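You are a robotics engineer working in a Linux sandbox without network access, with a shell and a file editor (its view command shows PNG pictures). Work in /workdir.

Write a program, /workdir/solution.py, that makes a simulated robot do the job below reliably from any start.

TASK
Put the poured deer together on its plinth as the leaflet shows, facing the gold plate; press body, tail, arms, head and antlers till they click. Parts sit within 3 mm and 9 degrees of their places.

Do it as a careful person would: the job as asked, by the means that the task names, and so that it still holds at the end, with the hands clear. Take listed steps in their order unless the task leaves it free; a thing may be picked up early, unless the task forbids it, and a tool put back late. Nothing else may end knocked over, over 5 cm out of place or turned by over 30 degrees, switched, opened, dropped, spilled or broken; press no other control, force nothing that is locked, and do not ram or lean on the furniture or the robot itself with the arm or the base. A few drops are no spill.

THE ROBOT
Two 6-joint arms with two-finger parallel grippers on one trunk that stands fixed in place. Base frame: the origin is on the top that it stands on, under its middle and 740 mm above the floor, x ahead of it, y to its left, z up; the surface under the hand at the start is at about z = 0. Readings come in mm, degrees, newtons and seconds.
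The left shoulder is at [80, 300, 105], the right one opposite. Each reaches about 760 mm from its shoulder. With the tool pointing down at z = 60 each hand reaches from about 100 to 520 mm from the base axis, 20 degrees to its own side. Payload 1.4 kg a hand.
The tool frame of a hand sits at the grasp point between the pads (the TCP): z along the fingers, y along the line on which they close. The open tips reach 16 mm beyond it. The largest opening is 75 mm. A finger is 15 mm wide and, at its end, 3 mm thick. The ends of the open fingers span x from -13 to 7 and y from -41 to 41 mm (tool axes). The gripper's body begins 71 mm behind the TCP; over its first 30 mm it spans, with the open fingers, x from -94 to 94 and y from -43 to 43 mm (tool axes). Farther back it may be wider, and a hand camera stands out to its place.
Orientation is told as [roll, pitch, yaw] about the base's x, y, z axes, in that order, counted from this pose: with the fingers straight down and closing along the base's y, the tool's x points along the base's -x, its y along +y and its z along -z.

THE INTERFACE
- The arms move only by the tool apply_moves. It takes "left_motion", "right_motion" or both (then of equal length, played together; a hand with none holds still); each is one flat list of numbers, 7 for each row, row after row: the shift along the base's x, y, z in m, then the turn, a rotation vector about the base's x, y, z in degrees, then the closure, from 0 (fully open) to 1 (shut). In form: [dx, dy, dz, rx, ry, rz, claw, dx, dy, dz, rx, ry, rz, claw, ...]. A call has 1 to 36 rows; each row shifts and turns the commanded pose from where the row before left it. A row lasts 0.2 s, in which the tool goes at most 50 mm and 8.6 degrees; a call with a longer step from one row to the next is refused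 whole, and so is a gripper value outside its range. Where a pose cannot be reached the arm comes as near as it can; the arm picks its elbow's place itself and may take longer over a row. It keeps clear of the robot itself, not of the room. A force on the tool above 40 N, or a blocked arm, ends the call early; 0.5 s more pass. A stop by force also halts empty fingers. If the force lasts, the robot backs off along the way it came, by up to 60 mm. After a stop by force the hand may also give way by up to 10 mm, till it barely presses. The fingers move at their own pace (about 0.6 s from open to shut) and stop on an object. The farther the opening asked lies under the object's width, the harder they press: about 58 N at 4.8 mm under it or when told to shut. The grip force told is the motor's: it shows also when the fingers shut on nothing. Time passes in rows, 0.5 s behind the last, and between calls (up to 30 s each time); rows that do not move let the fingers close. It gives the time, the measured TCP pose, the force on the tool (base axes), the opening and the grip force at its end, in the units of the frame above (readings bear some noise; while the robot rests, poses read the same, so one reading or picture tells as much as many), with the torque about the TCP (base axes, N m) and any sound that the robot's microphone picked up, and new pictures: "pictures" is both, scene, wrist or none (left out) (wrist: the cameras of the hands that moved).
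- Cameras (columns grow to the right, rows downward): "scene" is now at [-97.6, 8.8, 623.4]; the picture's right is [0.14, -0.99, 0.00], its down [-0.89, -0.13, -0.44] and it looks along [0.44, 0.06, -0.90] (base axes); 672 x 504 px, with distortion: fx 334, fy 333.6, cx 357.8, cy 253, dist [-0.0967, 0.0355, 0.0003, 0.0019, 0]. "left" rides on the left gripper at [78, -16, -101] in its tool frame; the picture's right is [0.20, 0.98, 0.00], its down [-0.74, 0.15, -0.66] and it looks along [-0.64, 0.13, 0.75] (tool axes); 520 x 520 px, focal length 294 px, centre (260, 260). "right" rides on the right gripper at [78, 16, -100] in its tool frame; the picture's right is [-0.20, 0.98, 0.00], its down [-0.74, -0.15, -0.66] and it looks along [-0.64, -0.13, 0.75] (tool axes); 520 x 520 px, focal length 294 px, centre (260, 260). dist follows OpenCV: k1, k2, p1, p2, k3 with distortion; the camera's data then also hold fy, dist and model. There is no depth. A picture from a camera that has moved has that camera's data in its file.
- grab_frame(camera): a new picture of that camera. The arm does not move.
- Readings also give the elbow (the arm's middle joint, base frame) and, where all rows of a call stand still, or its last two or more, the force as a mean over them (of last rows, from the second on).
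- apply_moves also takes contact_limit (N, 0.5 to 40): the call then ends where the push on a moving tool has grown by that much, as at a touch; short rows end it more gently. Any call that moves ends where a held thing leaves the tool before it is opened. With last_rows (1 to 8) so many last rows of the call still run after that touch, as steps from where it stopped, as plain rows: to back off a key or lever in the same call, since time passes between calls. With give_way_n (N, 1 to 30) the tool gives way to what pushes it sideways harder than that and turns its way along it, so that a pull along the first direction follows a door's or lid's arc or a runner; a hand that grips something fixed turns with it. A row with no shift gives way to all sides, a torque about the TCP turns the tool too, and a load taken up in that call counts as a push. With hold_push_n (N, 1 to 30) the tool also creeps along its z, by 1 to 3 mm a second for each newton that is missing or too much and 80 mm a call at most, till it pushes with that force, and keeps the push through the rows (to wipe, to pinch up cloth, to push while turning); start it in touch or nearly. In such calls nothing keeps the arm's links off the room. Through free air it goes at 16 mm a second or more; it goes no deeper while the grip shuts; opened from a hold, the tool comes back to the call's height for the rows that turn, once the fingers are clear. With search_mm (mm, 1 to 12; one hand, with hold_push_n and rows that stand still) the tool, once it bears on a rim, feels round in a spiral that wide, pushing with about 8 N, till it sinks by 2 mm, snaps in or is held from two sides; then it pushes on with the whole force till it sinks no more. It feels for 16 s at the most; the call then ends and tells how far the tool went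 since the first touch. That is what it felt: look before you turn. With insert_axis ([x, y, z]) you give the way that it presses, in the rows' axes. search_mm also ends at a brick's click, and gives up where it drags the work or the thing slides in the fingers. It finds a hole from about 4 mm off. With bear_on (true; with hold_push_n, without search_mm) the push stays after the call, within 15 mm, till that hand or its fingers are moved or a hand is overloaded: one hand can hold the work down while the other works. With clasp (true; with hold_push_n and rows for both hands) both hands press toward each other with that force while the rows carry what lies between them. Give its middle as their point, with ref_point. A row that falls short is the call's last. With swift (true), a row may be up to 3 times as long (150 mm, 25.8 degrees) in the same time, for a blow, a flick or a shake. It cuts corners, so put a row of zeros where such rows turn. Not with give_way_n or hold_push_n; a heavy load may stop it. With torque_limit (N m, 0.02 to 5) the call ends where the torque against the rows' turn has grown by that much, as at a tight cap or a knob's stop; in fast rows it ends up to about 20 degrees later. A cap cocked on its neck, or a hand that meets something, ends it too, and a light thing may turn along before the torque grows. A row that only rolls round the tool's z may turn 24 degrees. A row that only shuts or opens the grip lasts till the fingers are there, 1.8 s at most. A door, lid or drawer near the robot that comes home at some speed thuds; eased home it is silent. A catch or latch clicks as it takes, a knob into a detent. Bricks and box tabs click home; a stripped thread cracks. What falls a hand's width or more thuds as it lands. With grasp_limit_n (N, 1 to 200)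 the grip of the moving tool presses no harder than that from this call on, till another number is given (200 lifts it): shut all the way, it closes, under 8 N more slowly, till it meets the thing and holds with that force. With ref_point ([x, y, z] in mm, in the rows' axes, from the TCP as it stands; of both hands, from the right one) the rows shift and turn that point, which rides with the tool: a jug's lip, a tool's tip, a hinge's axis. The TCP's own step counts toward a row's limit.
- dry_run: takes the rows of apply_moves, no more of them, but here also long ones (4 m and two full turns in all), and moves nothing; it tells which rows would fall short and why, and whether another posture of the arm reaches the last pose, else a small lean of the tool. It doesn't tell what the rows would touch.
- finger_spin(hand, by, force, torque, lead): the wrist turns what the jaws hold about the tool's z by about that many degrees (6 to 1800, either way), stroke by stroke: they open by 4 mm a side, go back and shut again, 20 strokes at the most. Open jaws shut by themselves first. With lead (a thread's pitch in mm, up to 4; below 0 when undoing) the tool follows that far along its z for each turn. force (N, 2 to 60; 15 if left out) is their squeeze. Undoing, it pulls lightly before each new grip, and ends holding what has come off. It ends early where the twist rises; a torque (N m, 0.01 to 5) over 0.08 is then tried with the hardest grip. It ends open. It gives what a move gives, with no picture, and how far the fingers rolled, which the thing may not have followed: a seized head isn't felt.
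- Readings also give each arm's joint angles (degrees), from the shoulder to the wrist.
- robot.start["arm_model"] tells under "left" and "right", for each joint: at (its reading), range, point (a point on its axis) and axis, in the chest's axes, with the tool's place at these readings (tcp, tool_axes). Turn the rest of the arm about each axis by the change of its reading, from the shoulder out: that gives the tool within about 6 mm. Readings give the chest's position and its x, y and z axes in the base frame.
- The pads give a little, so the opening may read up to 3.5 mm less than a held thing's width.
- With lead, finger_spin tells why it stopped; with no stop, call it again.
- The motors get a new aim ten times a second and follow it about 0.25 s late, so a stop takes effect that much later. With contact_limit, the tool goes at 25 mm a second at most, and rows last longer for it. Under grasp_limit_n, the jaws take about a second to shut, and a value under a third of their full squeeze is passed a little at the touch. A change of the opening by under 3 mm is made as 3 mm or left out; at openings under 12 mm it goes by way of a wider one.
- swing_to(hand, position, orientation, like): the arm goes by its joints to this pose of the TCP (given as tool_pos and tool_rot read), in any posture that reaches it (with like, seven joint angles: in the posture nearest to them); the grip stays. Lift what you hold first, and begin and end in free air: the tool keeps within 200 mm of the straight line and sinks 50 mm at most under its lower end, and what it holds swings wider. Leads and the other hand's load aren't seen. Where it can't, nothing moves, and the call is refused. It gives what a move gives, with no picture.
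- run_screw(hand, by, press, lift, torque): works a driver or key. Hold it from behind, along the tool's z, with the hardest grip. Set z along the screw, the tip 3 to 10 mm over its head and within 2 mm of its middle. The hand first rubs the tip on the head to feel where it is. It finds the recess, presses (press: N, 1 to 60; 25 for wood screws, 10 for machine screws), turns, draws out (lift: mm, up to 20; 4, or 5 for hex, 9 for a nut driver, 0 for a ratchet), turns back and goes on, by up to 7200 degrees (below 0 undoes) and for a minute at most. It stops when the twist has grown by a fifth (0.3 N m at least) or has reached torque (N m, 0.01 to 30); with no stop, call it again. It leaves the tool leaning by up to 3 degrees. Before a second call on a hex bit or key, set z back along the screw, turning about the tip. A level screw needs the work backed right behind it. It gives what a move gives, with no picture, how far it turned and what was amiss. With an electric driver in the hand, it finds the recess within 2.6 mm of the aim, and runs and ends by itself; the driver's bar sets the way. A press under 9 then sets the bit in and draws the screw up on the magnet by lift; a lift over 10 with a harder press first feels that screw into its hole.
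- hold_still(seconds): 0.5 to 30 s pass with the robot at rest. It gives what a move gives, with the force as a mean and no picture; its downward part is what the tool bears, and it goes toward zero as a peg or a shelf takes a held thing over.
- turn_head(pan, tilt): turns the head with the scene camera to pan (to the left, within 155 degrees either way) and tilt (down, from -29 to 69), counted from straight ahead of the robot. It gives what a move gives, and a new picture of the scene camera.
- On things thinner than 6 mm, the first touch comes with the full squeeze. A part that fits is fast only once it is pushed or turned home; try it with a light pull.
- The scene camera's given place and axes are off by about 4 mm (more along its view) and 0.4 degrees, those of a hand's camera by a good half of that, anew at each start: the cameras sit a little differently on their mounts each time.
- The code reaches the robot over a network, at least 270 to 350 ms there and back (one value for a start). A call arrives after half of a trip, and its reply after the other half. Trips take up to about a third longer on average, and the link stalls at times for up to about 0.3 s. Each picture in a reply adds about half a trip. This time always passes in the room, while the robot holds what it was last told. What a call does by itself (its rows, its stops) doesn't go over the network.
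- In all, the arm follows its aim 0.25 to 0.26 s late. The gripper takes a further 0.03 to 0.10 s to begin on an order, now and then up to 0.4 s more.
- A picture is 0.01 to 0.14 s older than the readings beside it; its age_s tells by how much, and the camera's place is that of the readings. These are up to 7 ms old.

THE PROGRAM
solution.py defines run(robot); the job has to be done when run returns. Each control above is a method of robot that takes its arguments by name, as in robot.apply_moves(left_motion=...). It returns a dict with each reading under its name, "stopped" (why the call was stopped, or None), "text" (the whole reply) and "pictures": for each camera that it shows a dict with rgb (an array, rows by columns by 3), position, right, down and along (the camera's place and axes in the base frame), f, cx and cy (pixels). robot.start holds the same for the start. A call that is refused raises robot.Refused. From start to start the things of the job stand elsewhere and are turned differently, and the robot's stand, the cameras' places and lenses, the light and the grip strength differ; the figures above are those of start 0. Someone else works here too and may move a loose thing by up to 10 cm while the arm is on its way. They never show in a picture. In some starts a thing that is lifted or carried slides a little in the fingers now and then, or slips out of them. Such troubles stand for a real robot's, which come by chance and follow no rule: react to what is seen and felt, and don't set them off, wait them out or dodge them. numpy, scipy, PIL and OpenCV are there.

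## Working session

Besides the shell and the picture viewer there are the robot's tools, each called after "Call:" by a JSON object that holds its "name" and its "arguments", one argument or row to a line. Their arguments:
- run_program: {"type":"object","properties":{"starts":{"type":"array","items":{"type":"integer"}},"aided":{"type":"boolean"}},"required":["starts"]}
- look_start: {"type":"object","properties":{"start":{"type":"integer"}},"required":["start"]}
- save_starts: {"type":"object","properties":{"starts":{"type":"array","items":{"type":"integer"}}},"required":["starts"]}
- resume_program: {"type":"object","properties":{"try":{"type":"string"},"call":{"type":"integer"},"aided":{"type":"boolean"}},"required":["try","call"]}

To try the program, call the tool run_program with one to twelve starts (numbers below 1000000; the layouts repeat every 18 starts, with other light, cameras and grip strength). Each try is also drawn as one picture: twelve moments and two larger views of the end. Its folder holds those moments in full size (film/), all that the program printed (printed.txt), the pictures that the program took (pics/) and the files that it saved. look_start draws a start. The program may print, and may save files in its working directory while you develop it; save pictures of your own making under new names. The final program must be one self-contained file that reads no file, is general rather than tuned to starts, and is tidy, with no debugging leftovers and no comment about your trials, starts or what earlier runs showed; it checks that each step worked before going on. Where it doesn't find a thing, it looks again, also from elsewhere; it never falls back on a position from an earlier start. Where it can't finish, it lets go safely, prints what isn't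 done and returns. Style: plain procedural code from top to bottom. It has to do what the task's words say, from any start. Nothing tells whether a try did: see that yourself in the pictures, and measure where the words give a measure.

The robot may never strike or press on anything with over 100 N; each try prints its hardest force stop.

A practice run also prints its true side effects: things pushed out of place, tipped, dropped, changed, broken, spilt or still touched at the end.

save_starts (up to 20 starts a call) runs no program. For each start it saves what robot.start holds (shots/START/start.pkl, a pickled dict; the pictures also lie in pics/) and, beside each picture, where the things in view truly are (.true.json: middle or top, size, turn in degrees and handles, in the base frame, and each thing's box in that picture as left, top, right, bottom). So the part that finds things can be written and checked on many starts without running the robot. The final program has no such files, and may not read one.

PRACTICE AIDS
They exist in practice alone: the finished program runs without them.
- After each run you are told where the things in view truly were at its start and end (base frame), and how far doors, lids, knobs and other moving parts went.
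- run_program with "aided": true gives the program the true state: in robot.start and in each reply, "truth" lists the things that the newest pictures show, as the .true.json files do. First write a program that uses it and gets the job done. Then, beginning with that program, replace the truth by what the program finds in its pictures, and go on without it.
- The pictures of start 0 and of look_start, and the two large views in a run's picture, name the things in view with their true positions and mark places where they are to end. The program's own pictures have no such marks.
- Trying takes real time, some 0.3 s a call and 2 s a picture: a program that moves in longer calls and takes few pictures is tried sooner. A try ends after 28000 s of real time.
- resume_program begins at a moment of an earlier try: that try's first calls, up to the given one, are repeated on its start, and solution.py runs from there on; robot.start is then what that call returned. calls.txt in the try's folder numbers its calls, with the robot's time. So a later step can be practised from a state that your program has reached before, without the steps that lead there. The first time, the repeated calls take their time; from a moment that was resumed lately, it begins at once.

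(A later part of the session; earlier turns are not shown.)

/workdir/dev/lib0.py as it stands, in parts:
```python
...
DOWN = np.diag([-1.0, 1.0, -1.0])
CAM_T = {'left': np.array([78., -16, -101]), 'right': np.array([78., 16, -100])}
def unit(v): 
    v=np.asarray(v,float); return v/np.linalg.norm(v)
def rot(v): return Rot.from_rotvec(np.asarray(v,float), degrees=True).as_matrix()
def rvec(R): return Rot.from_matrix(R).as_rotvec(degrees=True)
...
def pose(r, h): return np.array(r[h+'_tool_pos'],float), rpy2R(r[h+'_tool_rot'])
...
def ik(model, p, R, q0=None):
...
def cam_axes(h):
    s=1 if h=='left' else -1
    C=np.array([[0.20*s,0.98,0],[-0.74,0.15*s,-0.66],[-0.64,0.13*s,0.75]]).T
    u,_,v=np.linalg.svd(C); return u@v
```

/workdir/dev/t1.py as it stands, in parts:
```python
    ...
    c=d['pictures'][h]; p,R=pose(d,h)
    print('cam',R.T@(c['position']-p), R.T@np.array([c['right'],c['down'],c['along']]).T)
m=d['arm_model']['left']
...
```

View /workdir/view/a.png

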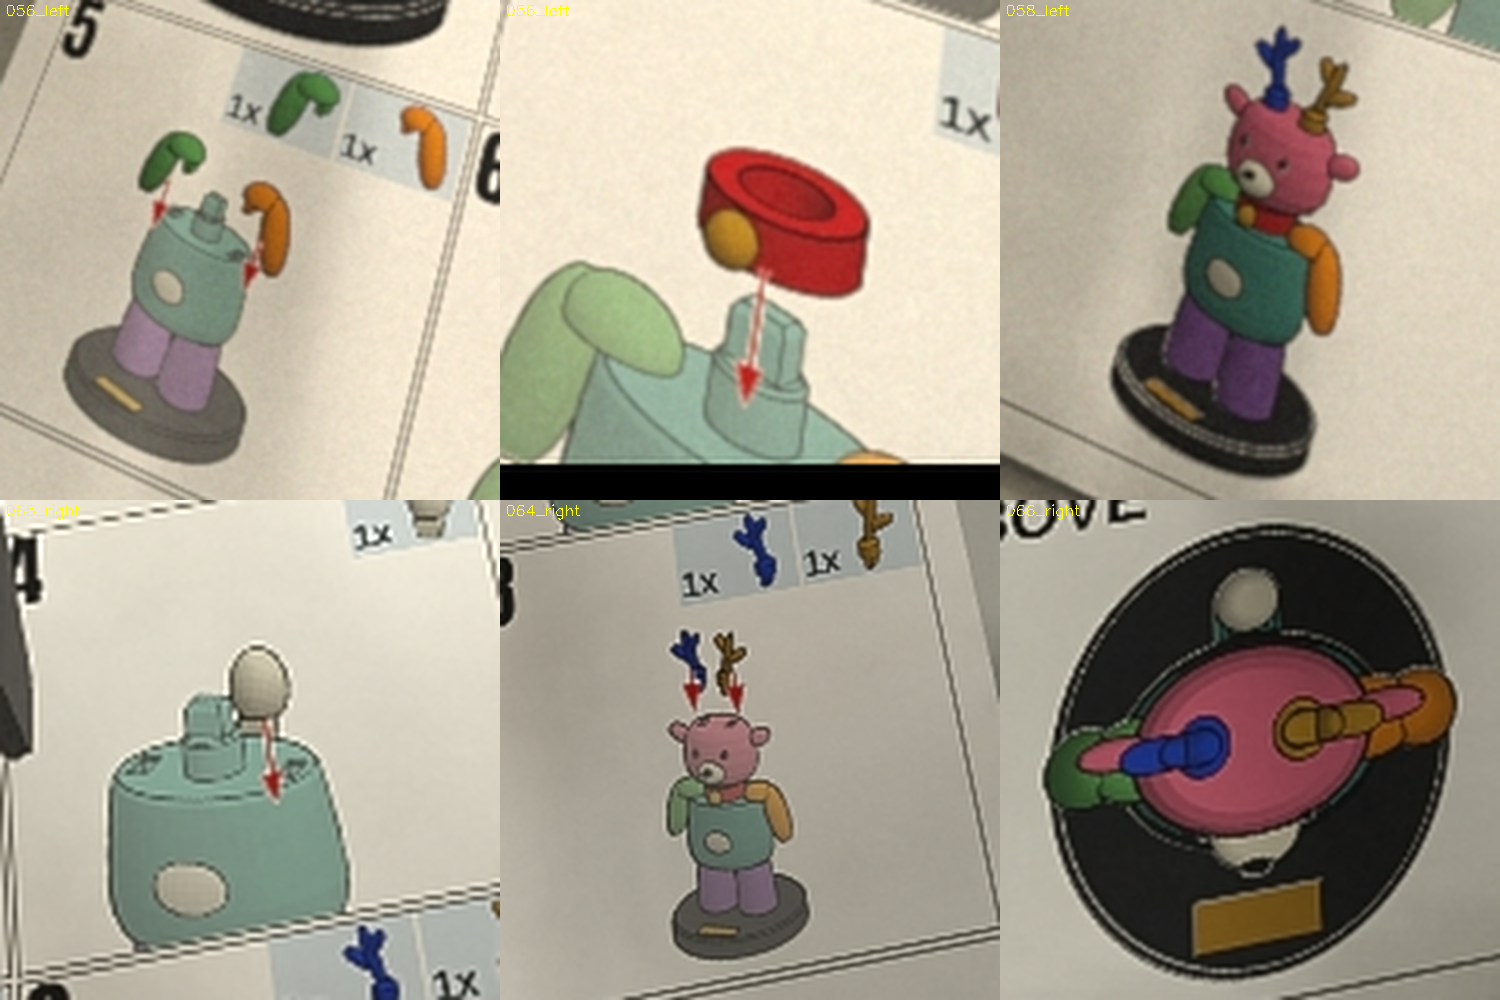

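```bash
cd /workdir; cat > dev/mv0.py <<'E'
S={'cmd':{}, 'claw':{'left':0.,'right':0.}, 'r':None, 'log':[]}
def init(robot):
    S['r']=robot.start; S['model']=robot.start.get('arm_model') or pickle.load(open('/workdir/shots/0/start.pkl','rb'))['arm_model']
    for h in ('left','right'): S['cmd'][h]=pose(robot.start,h)
def show(r,h,tag=''):
    print(tag,'t',r['time_s'],'pos',r[h+'_tool_pos'],'rot',r[h+'_tool_rot'],'F',r[h+'_force'],'w',r[h+'_grip_width'],'stop',r['stopped'])
def reach(h,p,R):
    q,e=ik(S['model'][h],np.asarray(p,float),R)
    lo,hi=np.array(S['model'][h]['range']).T
    m=np.minimum(q-lo,hi-q)[[0,1,3,4,5,6]]
    return e<0.5 and m.min()>2 and q[3]>22
def go(robot,h,p,R,claw=None,step=35,ang=8,rest=2,**kw):
    p0,R0=S['cmd'][h]
    if claw is not None: S['claw'][h]=claw
    d=np.asarray(p,float)-p0; w=rvec(R@R0.T)
    n=int(max(1,np.ceil(np.linalg.norm(d)/step),np.ceil(np.linalg.norm(w)/ang)))
    rows=[[*(d/n/1000),*(w/n),S['claw'][h]]]*n+[[0]*6+[S['claw'][h]]]*rest
    while rows:
        k=kw if len(rows)<=36 else {}
        r=robot.apply_moves(**{h+'_motion':[float(x) for row in rows[:36] for x in row]},**k); rows=rows[36:]
    S['cmd'][h]=(np.asarray(p,float),R); S['r']=r
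    pm,Rm=pose(r,h)
    if r['stopped'] or np.linalg.norm(pm-p)>12:
        print('OFF',p,pm,r['stopped'], r['text'][:0]); S['cmd'][h]=(pm,Rm)
    return r
def toolR(az,tilt): return rot([0,0,az])@rot([0,-tilt,0])@DOWN
def keep(r,tag):
    S['log'].append((tag,{k:v for k,v in r.items() if k!='text'}))
def dump(name='log.pkl'): pickle.dump(S['log'],open(name,'wb'))
E
cat > dev/e2.py <<'E'
def run(robot):
    init(robot); keep(robot.start,'start')
    T=robot.start['truth']; print(type(T))
    things=T['things'] if isinstance(T,dict) else T
    print(str(T)[:600])
    for h,names in (('left',['deer head','deer body','figure plinth','deer leg']),('right',['deer arm','bell collar','deer tail','antler'])):
        seen=[]
        for t in things:
            if t['name'] not in names or t['centre'] in seen: continue
            seen.append(t['centre'])
            c=np.array(t['centre']); b=np.array([60,300 if h=='left' else -300])
            az0=np.degrees(np.arctan2(*(c[:2]-b)[::-1]))
            for tilt,zt,azs in ((0,100,(-100,-50,0,50,100)),(30,100,(90,45,0,-45,-90))):
                for a in azs:
                    R=toolR(az0+a,tilt); C=R@cam_axes(h)
                    ray=C@unit([0,-0.42,1]); off=R@CAM_T[h]
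                    zc=zt+off[2]; 
                    if tilt==30: zc=max(zc,c[2]+70)
                    cam=c-ray*(zc-c[2])/(-ray[2]); p=cam-off
                    if not reach(h,p,R) or p[0]>520: continue
                    r=go(robot,h,p,R,pictures='wrist'); keep(r,(h,t['name'],tuple(c),tilt,a))
            p,R=S['cmd'][h]; go(robot,h,p+[0,0,15],R)
        go(robot,h,[300,380 if h=='left' else -380,130],DOWN)
    dump()
E
cat dev/lib0.py dev/mv0.py dev/e2.py > solution.py
```

```text
(no output)
```

Call:
{"name": "run_program", "arguments": {
  "starts": [12],
  "aided": true
}}

```text
start 12: the program ran to its end; ended at 280 s after 109 calls; force stops 0; side effects: none; picture: runs/004_start12/film.png
truly, at the start (base frame, mm): figure plinth middle [156.0, -13.0, 32.0], turned -129.0 degrees; deer leg middle [362.0, -12.0, 18.0], turned 74.0 degrees; deer leg middle [318.0, 244.0, 18.0], turned -179.0 degrees; bell collar middle [172.0, -237.0, 6.0], turned 86.0 degrees; deer body middle [221.0, 177.0, 37.0], turned -109.0 degrees; deer head middle [414.0, 275.0, 23.0], turned 144.0 degrees; deer tail middle [385.0, -221.0, 51.0], turned -101.0 degrees; deer arm middle [408.0, 73.0, 10.0], turned 78.0 degrees; antler middle [382.0, -178.0, 61.0], turned 169.0 degrees; deer arm middle [260.0, -161.0, 10.0], turned -92.0 degrees; antler middle [357.0, -301.0, 61.0], turned -11.0 degrees; figure parts rack middle [381.0, -221.0, 22.0], turned -101.0 degrees; deer leaflet middle [598.0, -53.0, 133.0], turned -85.0 degrees
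truly, at the end (base frame, mm): figure plinth middle [156.0, -13.0, 32.0], turned -129.0 degrees; deer leg middle [362.0, -12.0, 18.0], turned 74.0 degrees; deer leg middle [318.0, 244.0, 18.0], turned -179.0 degrees; bell collar middle [172.0, -237.0, 6.0], turned 86.0 degrees; deer body middle [221.0, 177.0, 37.0], turned -109.0 degrees; deer head middle [414.0, 275.0, 23.0], turned 144.0 degrees; deer tail middle [371.0, -235.0, 51.0], turned -89.0 degrees; deer arm middle [408.0, 73.0, 10.0], turned 78.0 degrees; antler middle [360.0, -194.0, 61.0], turned -179.0 degrees; deer arm middle [260.0, -161.0, 10.0], turned -92.0 degrees; antler middle [362.0, -320.0, 61.0], turned 2.0 degrees; figure parts rack middle [368.0, -236.0, 22.0], turned -89.0 degrees; deer leaflet middle [598.0, -53.0, 133.0], turned -85.0 degrees
<class 'list'>
[{'name': 'figure plinth', 'centre': [156.0, -13.0, 32.0], 'size': [106.0, 106.0, 64.0], 'yaw': -129.0, 'tilt': 0, 'foot_top_z': [0.0, 64.0]}, {'name': 'deer leg', 'centre': [362.0, -12.0, 18.0], 'size': [31.0, 31.0, 36.0], 'yaw': 74.0, 'tilt': 0, 'foot_top_z': [0.0, 36.0]}, {'name': 'deer leg', 'centre': [318.0, 244.0, 18.0], 'size': [31.0, 31.0, 36.0], 'yaw': -179.0, 'tilt': 0, 'foot_top_z': [0.0, 36.0]}, {'name': 'bell collar', 'centre': [172.0, -237.0, 6.0], 'size': [31.0, 41.0, 12.0], 'yaw': 86.0, 'tilt': 0, 'foot_top_z': [0.0, 12.0]}, {'name': 'deer body', 'centre': [221.0, 177.0, 37.0],
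OFF [157.55  -0.82 100.  ] [146.2  -8.7  98.9] None 
OFF [165.71  -5.49 100.  ] [146.2  -8.7  98.9] None 
OFF [168.18 -14.55 100.  ] [146.2  -8.7  98.9] None 
OFF [369.77   5.37 100.  ] [352.1 -19.7  98.6] None 
OFF [ 163.92 -275.84  100.  ] [ 164.9 -242.8  100.3] None 
OFF [ 138.83 -258.75  100.  ] [ 164.9 -242.8  100.3] None 
OFF [ 133.16 -228.92  100.  ] [ 164.9 -242.8  100.3] None 
OFF [ 380.76 -250.99  100.  ] [ 204.8 -243.8  111.5] None
```

```bash
cd /workdir; ls runs/004_start12; ls; cat > dev/t2.py <<'E'
exec(open('dev/lib0.py').read())
import sys
L=pickle.load(open(sys.argv[1],'rb'))
def proj(c,X):
    d=np.asarray(X)-c['position']; z=d@c['along']
    return np.array([c['cx']+c['f']*(d@c['right'])/z, c['cy']+c['f']*(d@c['down'])/z]),z
groups={}
for i,(tag,r) in enumerate(L[1:],1):
    h,name,cen,tilt,a=tag
    c=r['pictures'][h]; uv,z=proj(c,cen)
    half=int({'deer head':62,'deer body':60,'figure plinth':70}.get(name,36)*294/z)
    im=cv2.copyMakeBorder(c['rgb'],400,400,400,400,0)
    x,y=np.clip(uv.astype(int),-100,620)+400; half=min(abs(half),250)
    im=cv2.resize(im[y-half:y+half,x-half:x+half][::-1,::-1,::-1],(320,320),interpolation=cv2.INTER_LANCZOS4)
    cv2.putText(im,f'{i} {tilt} {a} z{z:.0f}',(5,15),0,0.5,(0,255,255),1)
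    groups.setdefault(name,[]).append(im)
for n,ims in groups.items():
    while len(ims)%5: ims.append(ims[0]*0)
    cv2.imwrite('view/g_'+n.split()[-1]+'.png',np.vstack([np.hstack(ims[i:i+5]) for i in range(0,len(ims),5)])); print(n,len(ims))
E
python3 dev/t2.py runs/004_start12/log.pkl
```

```text
calls.txt
film
film.png
log.pkl
pics
printed.txt
solution.py
dev
pics
runs
shots
solution.py
start0
view
figure plinth 10
deer leg 15
deer body 10
deer head 10
bell collar 10
deer tail 10
deer arm 15
antler 20
```

View /workdir/view/g_body.png

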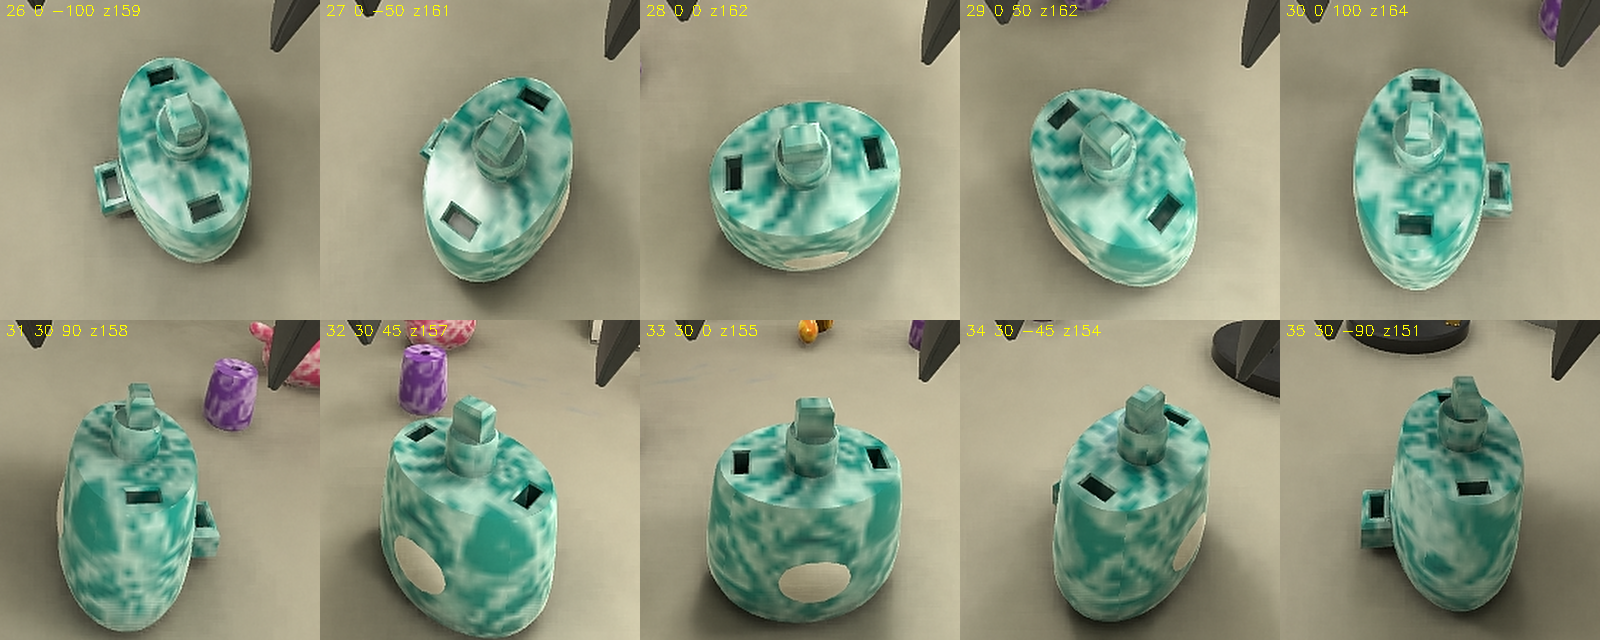

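View /workdir/view/g_head.png

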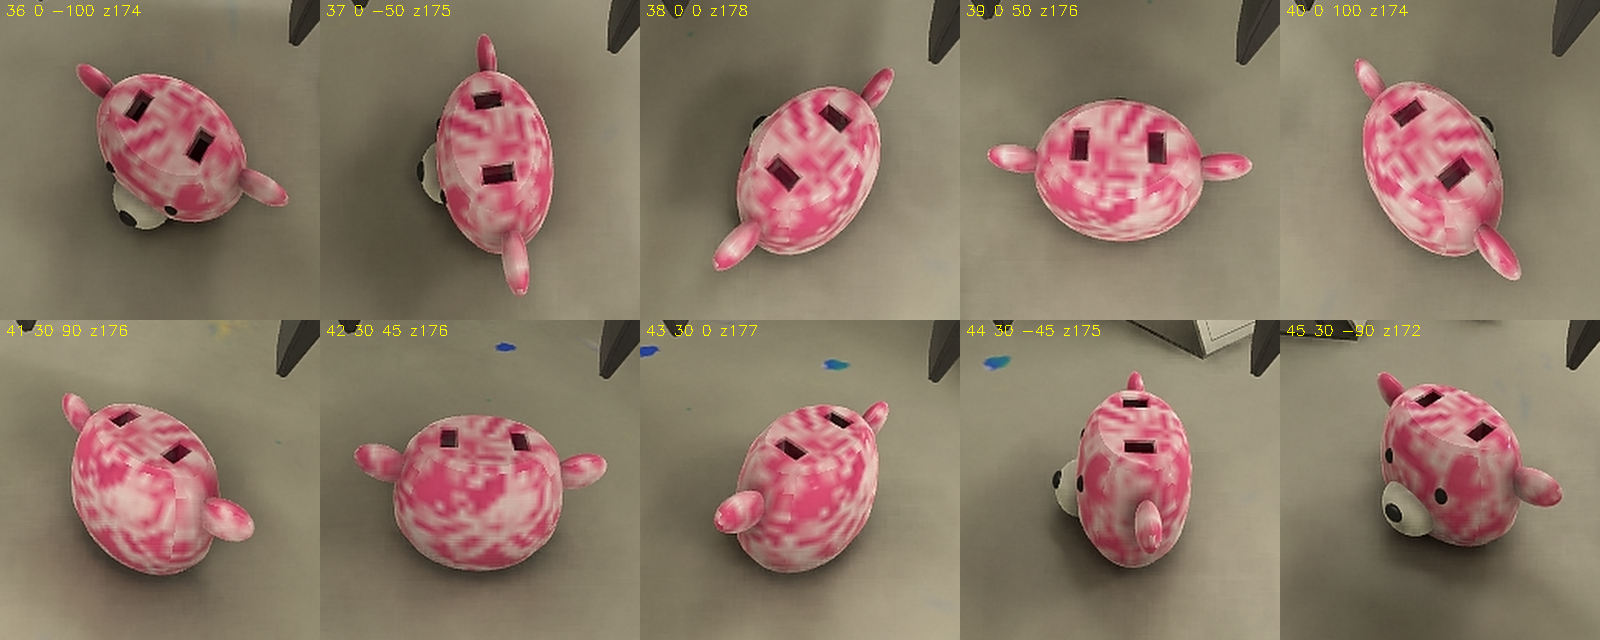

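View /workdir/view/g_arm.png

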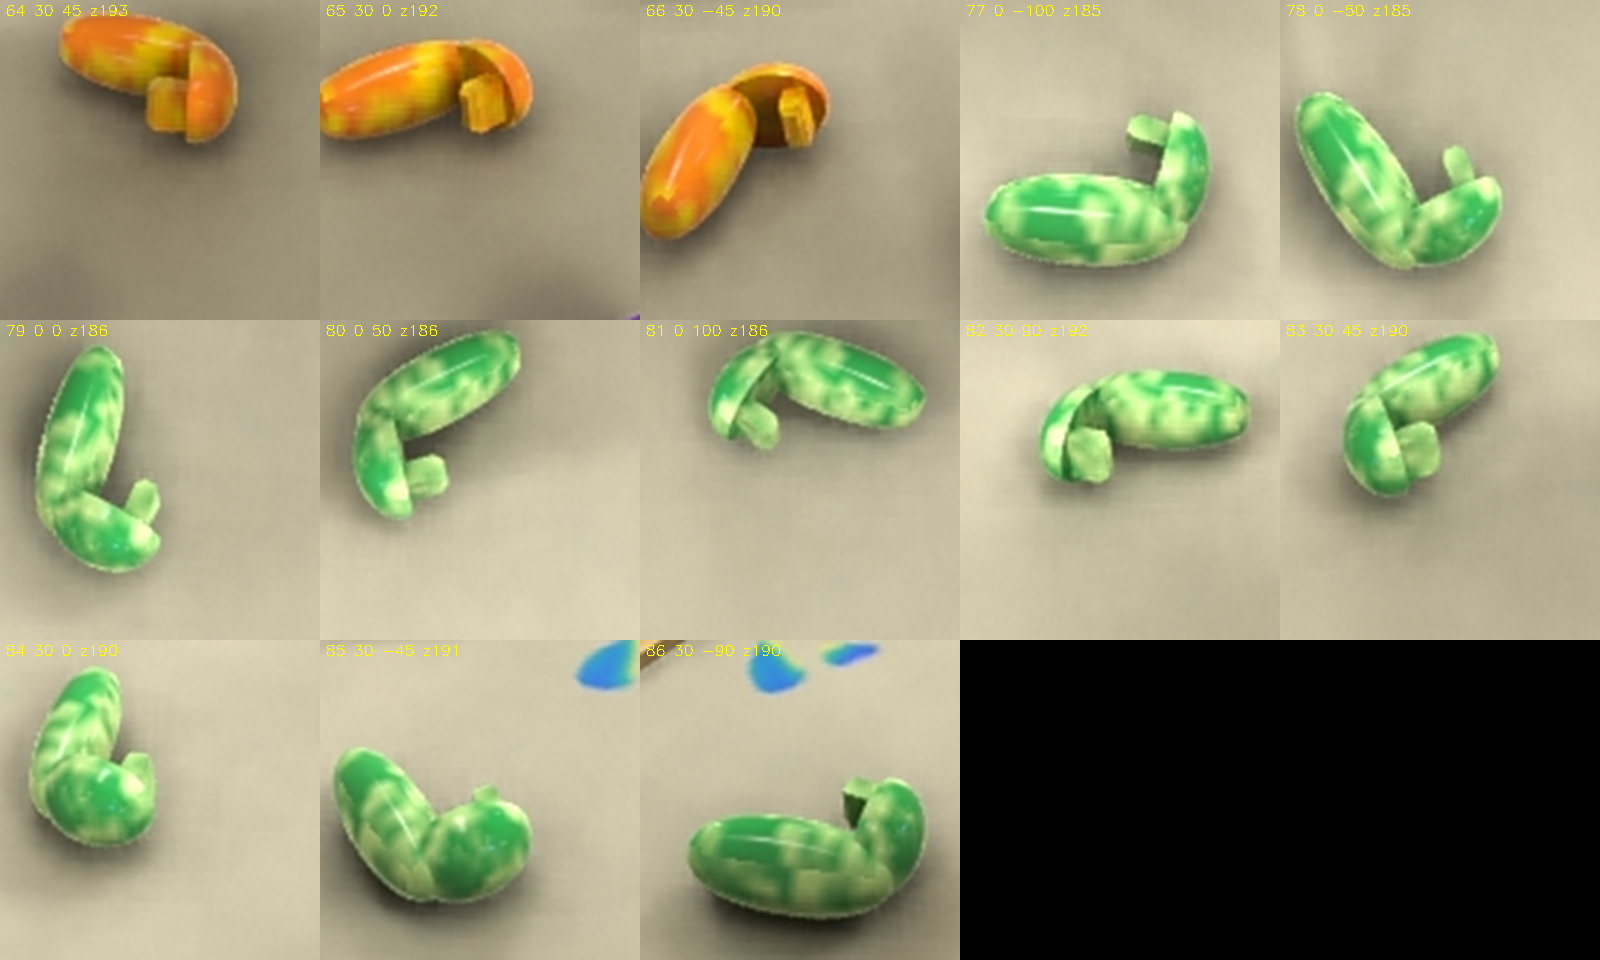

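View /workdir/view/g_antler.png

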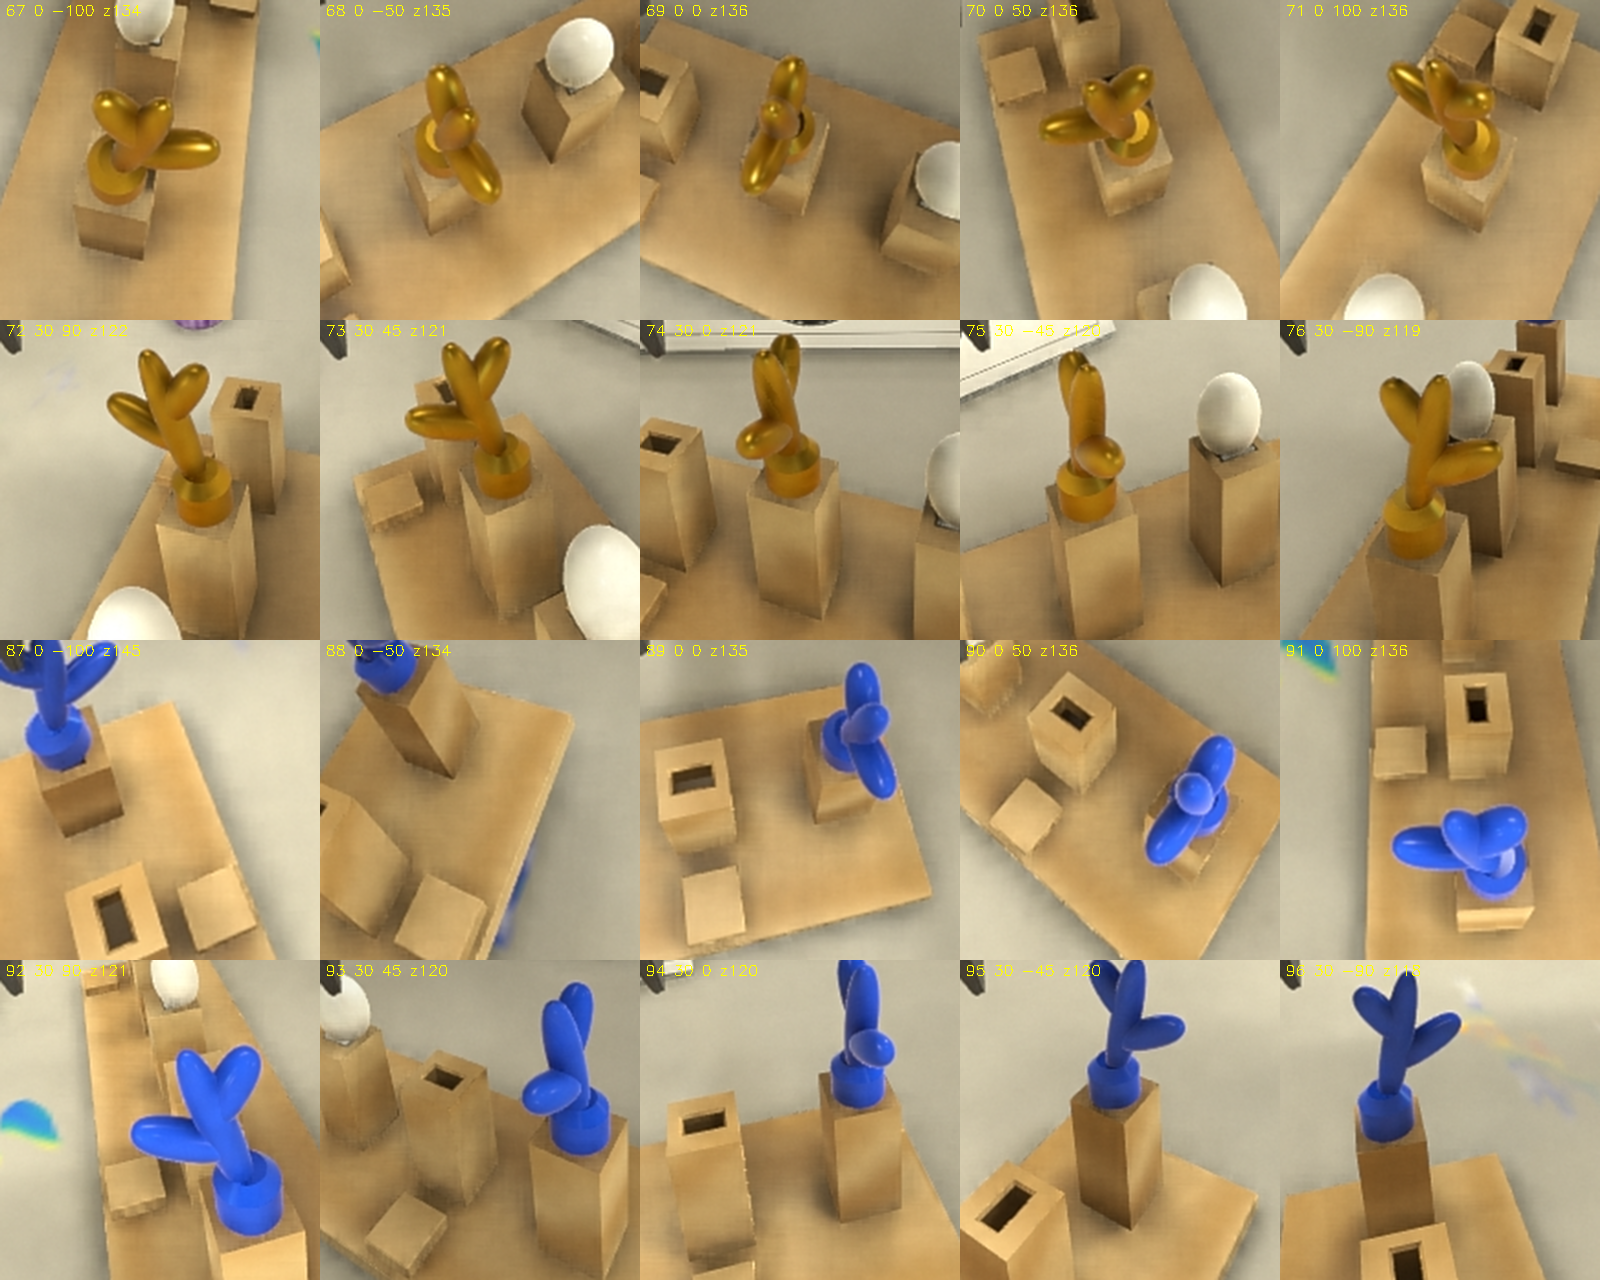

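```bash
cd /workdir; python3 -c "
import cv2,numpy as np
a=[cv2.imread(f'view/g_{n}.png') for n in ['plinth','leg','collar','tail']]
cv2.imwrite('view/a.png',np.vstack([a[0][:320],a[1][320:640],a[2][320:640],a[3][320:640]]))"
```

```text
(no output)
```

View /workdir/view/a.png

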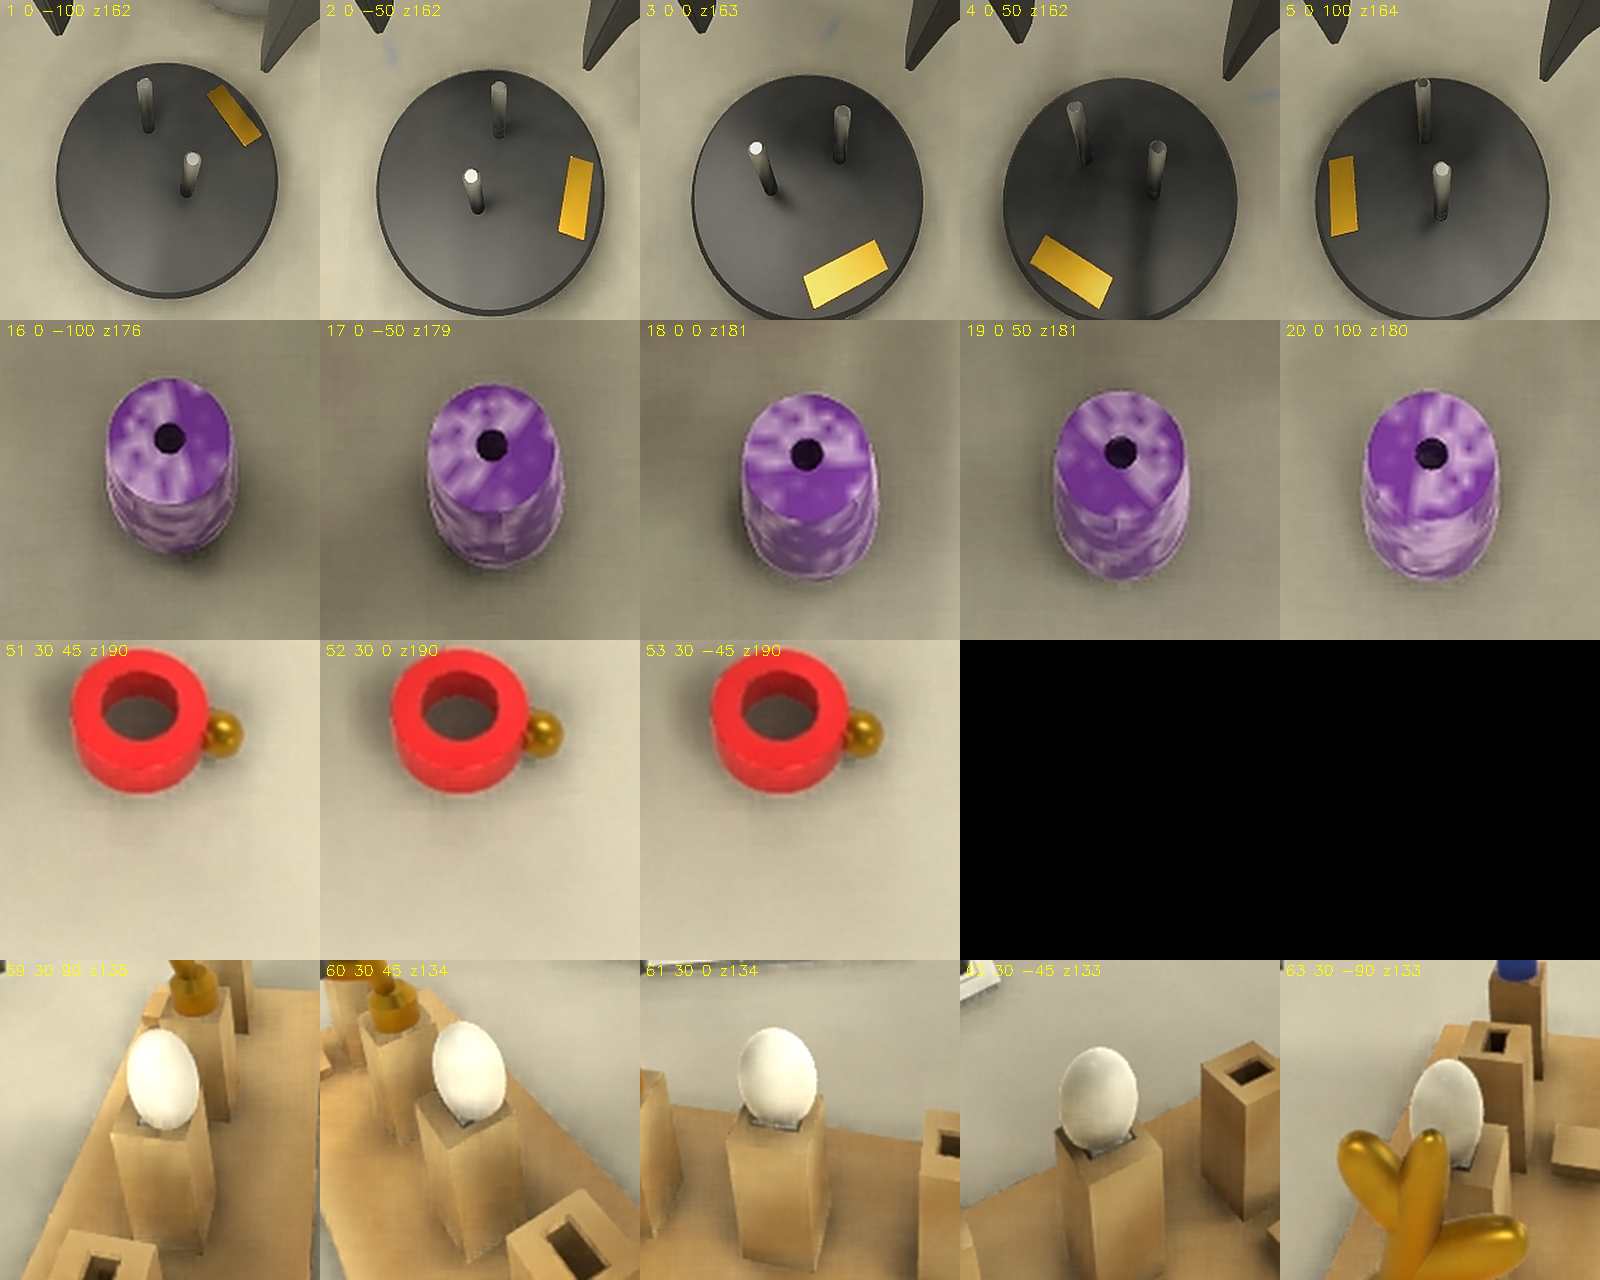

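View /workdir/runs/004_start12/film.png

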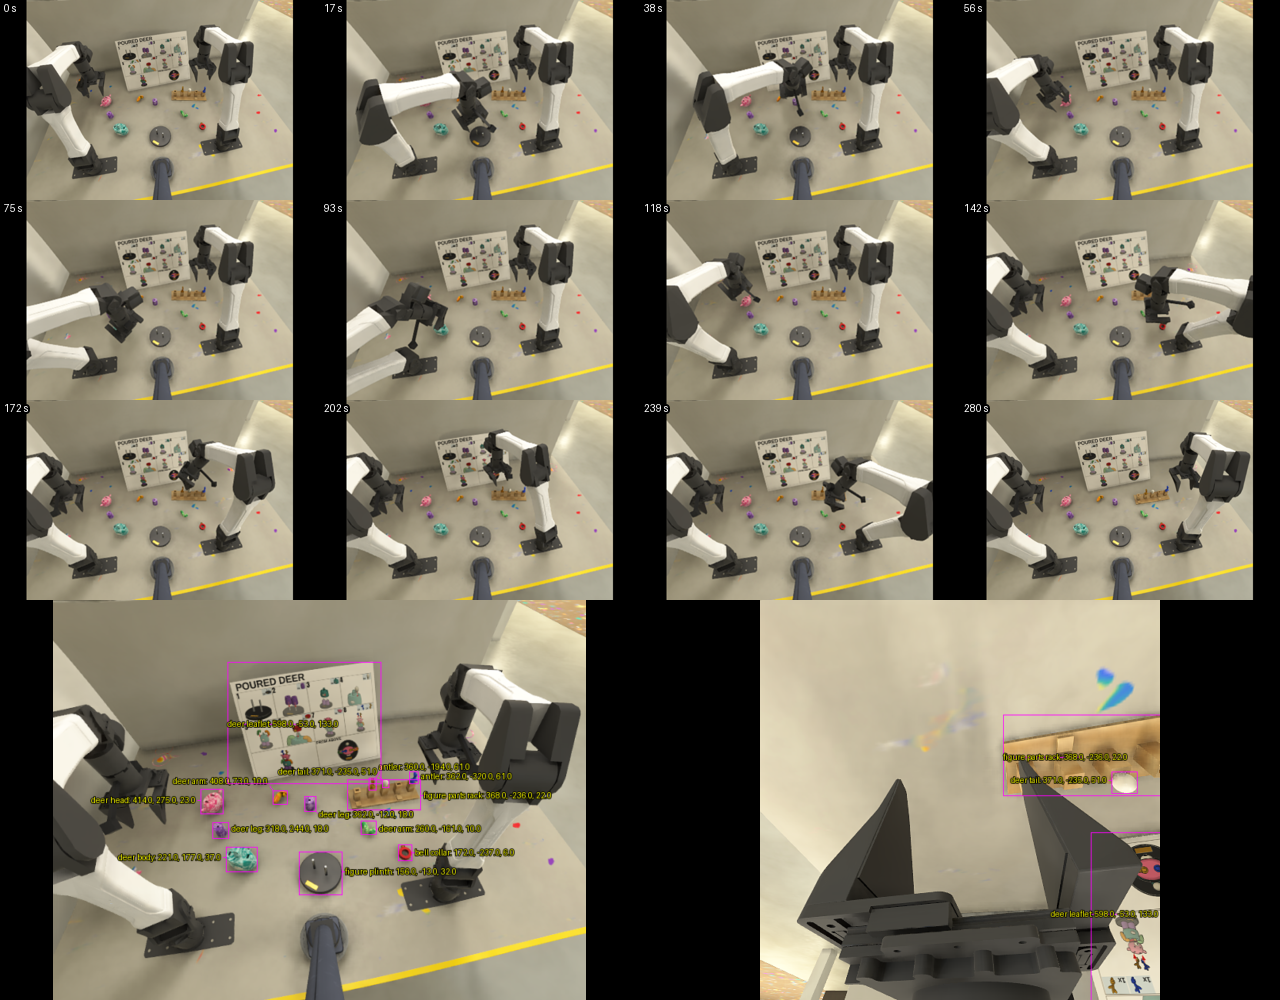

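```bash
cd /workdir; ls runs/004_start12/pics | head -8; cat runs/004_start12/pics/003_left.json; python3 -c "
import pickle
L=pickle.load(open('runs/004_start12/log.pkl','rb'))
print(L[3][1]['truth'][:2]); print({k:v for k,v in L[3][1]['pictures']['left'].items() if k!='rgb'})
"; cat shots/12/pics/000_left.true.json; ls runs/004_start12/film; python3 -c "
import cv2; print(cv2.imread('runs/004_start12/film/'+sorted(__import__('os').listdir('runs/004_start12/film'))[0]).shape); print([x for x in dir(cv2) if 'SIFT' in x or 'ximg' in x or 'DIS' in x][:8])"
```

```text
000_left.json
000_left.png
000_right.json
000_right.png
000_scene.json
000_scene.png
001_left.json
001_left.png
{"position": [174.8, 38.0, 200.2], "right": [0.9301, -0.3671, -0.0022], "down": [-0.275, -0.7006, 0.6584], "along": [-0.2433, -0.6118, -0.7526], "f": 293.7, "cx": 260.0, "cy": 260.0, "age_s": 0.107}[{'name': 'figure plinth', 'centre': [156.0, -13.0, 32.0], 'size': [106.0, 106.0, 64.0], 'yaw': -129.0, 'tilt': 0, 'foot_top_z': [0.0, 64.0]}, {'name': 'deer leg', 'centre': [362.0, -12.0, 18.0], 'size': [31.0, 31.0, 36.0], 'yaw': 74.0, 'tilt': 0, 'foot_top_z': [0.0, 36.0]}]
{'position': array([128.1,  35.2, 200.4]), 'right': array([ 0.8802,  0.4746, -0.0039]), 'down': array([ 0.3575, -0.6576,  0.6631]), 'along': array([ 0.3121, -0.5851, -0.7485]), 'f': 293.7, 'cx': 260.0, 'cy': 260.0, 'age_s': 0.122}
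{"time_s": 0.0, "things": [{"name": "figure plinth", "centre": [156.0, -13.0, 32.0], "size": [106.0, 106.0, 64.0], "yaw": -129.0, "tilt": 0, "foot_top_z": [0.0, 64.0]}, {"name": "deer leg", "centre": [362.0, -12.0, 18.0], "size": [31.0, 31.0, 36.0], "yaw": 74.0, "tilt": 0, "foot_top_z": [0.0, 36.0]}, {"name": "deer leg", "centre": [318.0, 244.0, 18.0], "size": [31.0, 31.0, 36.0], "yaw": -179.0, "tilt": 0, "foot_top_z": [0.0, 36.0], "box": [148, 0, 215, 29]}, {"name": "bell collar", "centre": [172.0, -237.0, 6.0], "size": [31.0, 41.0, 12.0], "yaw": 86.0, "tilt": 0, "foot_top_z": [0.0, 12.0]}, {"name": "deer body", "centre": [221.0, 177.0, 37.0], "size": [72.0, 62.0, 73.0], "yaw": -109.0, "tilt": 0, "foot_top_z": [0.0, 73.0]}, {"name": "deer head", "centre": [414.0, 275.0, 23.0], "size": [93.0, 52.0, 46.0], "yaw": 144.0, "tilt": 0, "foot_top_z": [0.0, 46.0], "box": [177, 136, 266, 226]}, {"name": "deer tail", "centre": [385.0, -221.0, 51.0], "size": [18.0, 16.0, 31.0], "yaw": -101.0, "tilt": 3, "foot_top_z": [35.0, 66.0]}, {"name": "deer arm", "centre": [408.0, 73.0, 10.0], "size": [37.0, 20.0, 44.0], "yaw": 78.0, "tilt": 97, "foot_top_z": [-5.0, 26.0]}, {"name": "antler", "centre": [382.0, -178.0, 61.0], "size": [29.0, 14.0, 52.0], "yaw": 169.0, "tilt": 0, "foot_top_z": [35.0, 88.0]}, {"name": "deer arm", "centre": [260.0, -161.0, 10.0], "size": [37.0, 20.0, 44.0], "yaw": -92.0, "tilt": 93, "foot_top_z": [-2.0, 22.0]}, {"name": "antler", "centre": [357.0, -301.0, 61.0], "size": [29.0, 14.0, 52.0], "yaw": -11.0, "tilt": 0, "foot_top_z": [35.0, 88.0]}, {"name": "figure parts rack", "centre": [381.0, -221.0, 22.0], "size": [210.0, 70.0, 44.0], "yaw": -101.0, "tilt": 0, "foot_top_z": [0.0, 44.0]}, {"name": "deer leaflet", "centre": [598.0, -53.0, 133.0], "size": [420.0, 193.0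, 265.0], "yaw": -85.0, "tilt": 0, "foot_top_z": [0.0, 265.0], "box": [0, 219, 85, 437]}]}00_0s.png
01_17s.png
02_38s.png
03_56s.png
04_75s.png
05_93s.png
06_118s.png
07_142s.png
08_172s.png
09_202s.png
10_239s.png
11_280s.png
(400, 640, 3)
['CALIB_FIX_TANGENT_DIST', 'CALIB_HAND_EYE_DANIILIDIS', 'CALIB_ZERO_DISPARITY', 'CALIB_ZERO_TANGENT_DIST', 'CAP_OPENNI_DISPARITY_MAP', 'CAP_OPENNI_DISPARITY_MAP_32F', 'CAP_PROP_XI_LENS_FOCUS_DISTANCE', 'COLORMAP_CIVIDIS']
```

```bash
cd /workdir; cat > dev/t3.py <<'E'
exec(open('dev/lib0.py').read())
L=pickle.load(open('runs/004_start12/log.pkl','rb'))
def proj(c,X):
    d=np.asarray(X)-c['position']; z=d@c['along']
    return np.array([c['cx']+c['f']*(d@c['right'])/z, c['cy']+c['f']*(d@c['down'])/z]),z
ims=[]
for i,half in ((8,105),(33,90),(31,90),(42,75),(44,75),(23,45)):
    tag,r=L[i]; h,name,cen,tilt,a=tag
    c=r['pictures'][h]; uv,z=proj(c,cen)
    im=cv2.copyMakeBorder(c['rgb'],400,400,400,400,0)
    x,y=np.clip(uv.astype(int),-100,620)+400
    ims.append(cv2.resize(im[y-half:y+half,x-half:x+half][::-1,::-1,::-1],(520,520),interpolation=cv2.INTER_CUBIC))
cv2.imwrite('view/a.png',np.vstack([np.hstack(ims[:3]),np.hstack(ims[3:])]))
E
python3 dev/t3.py
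```

```text
(no output)
```

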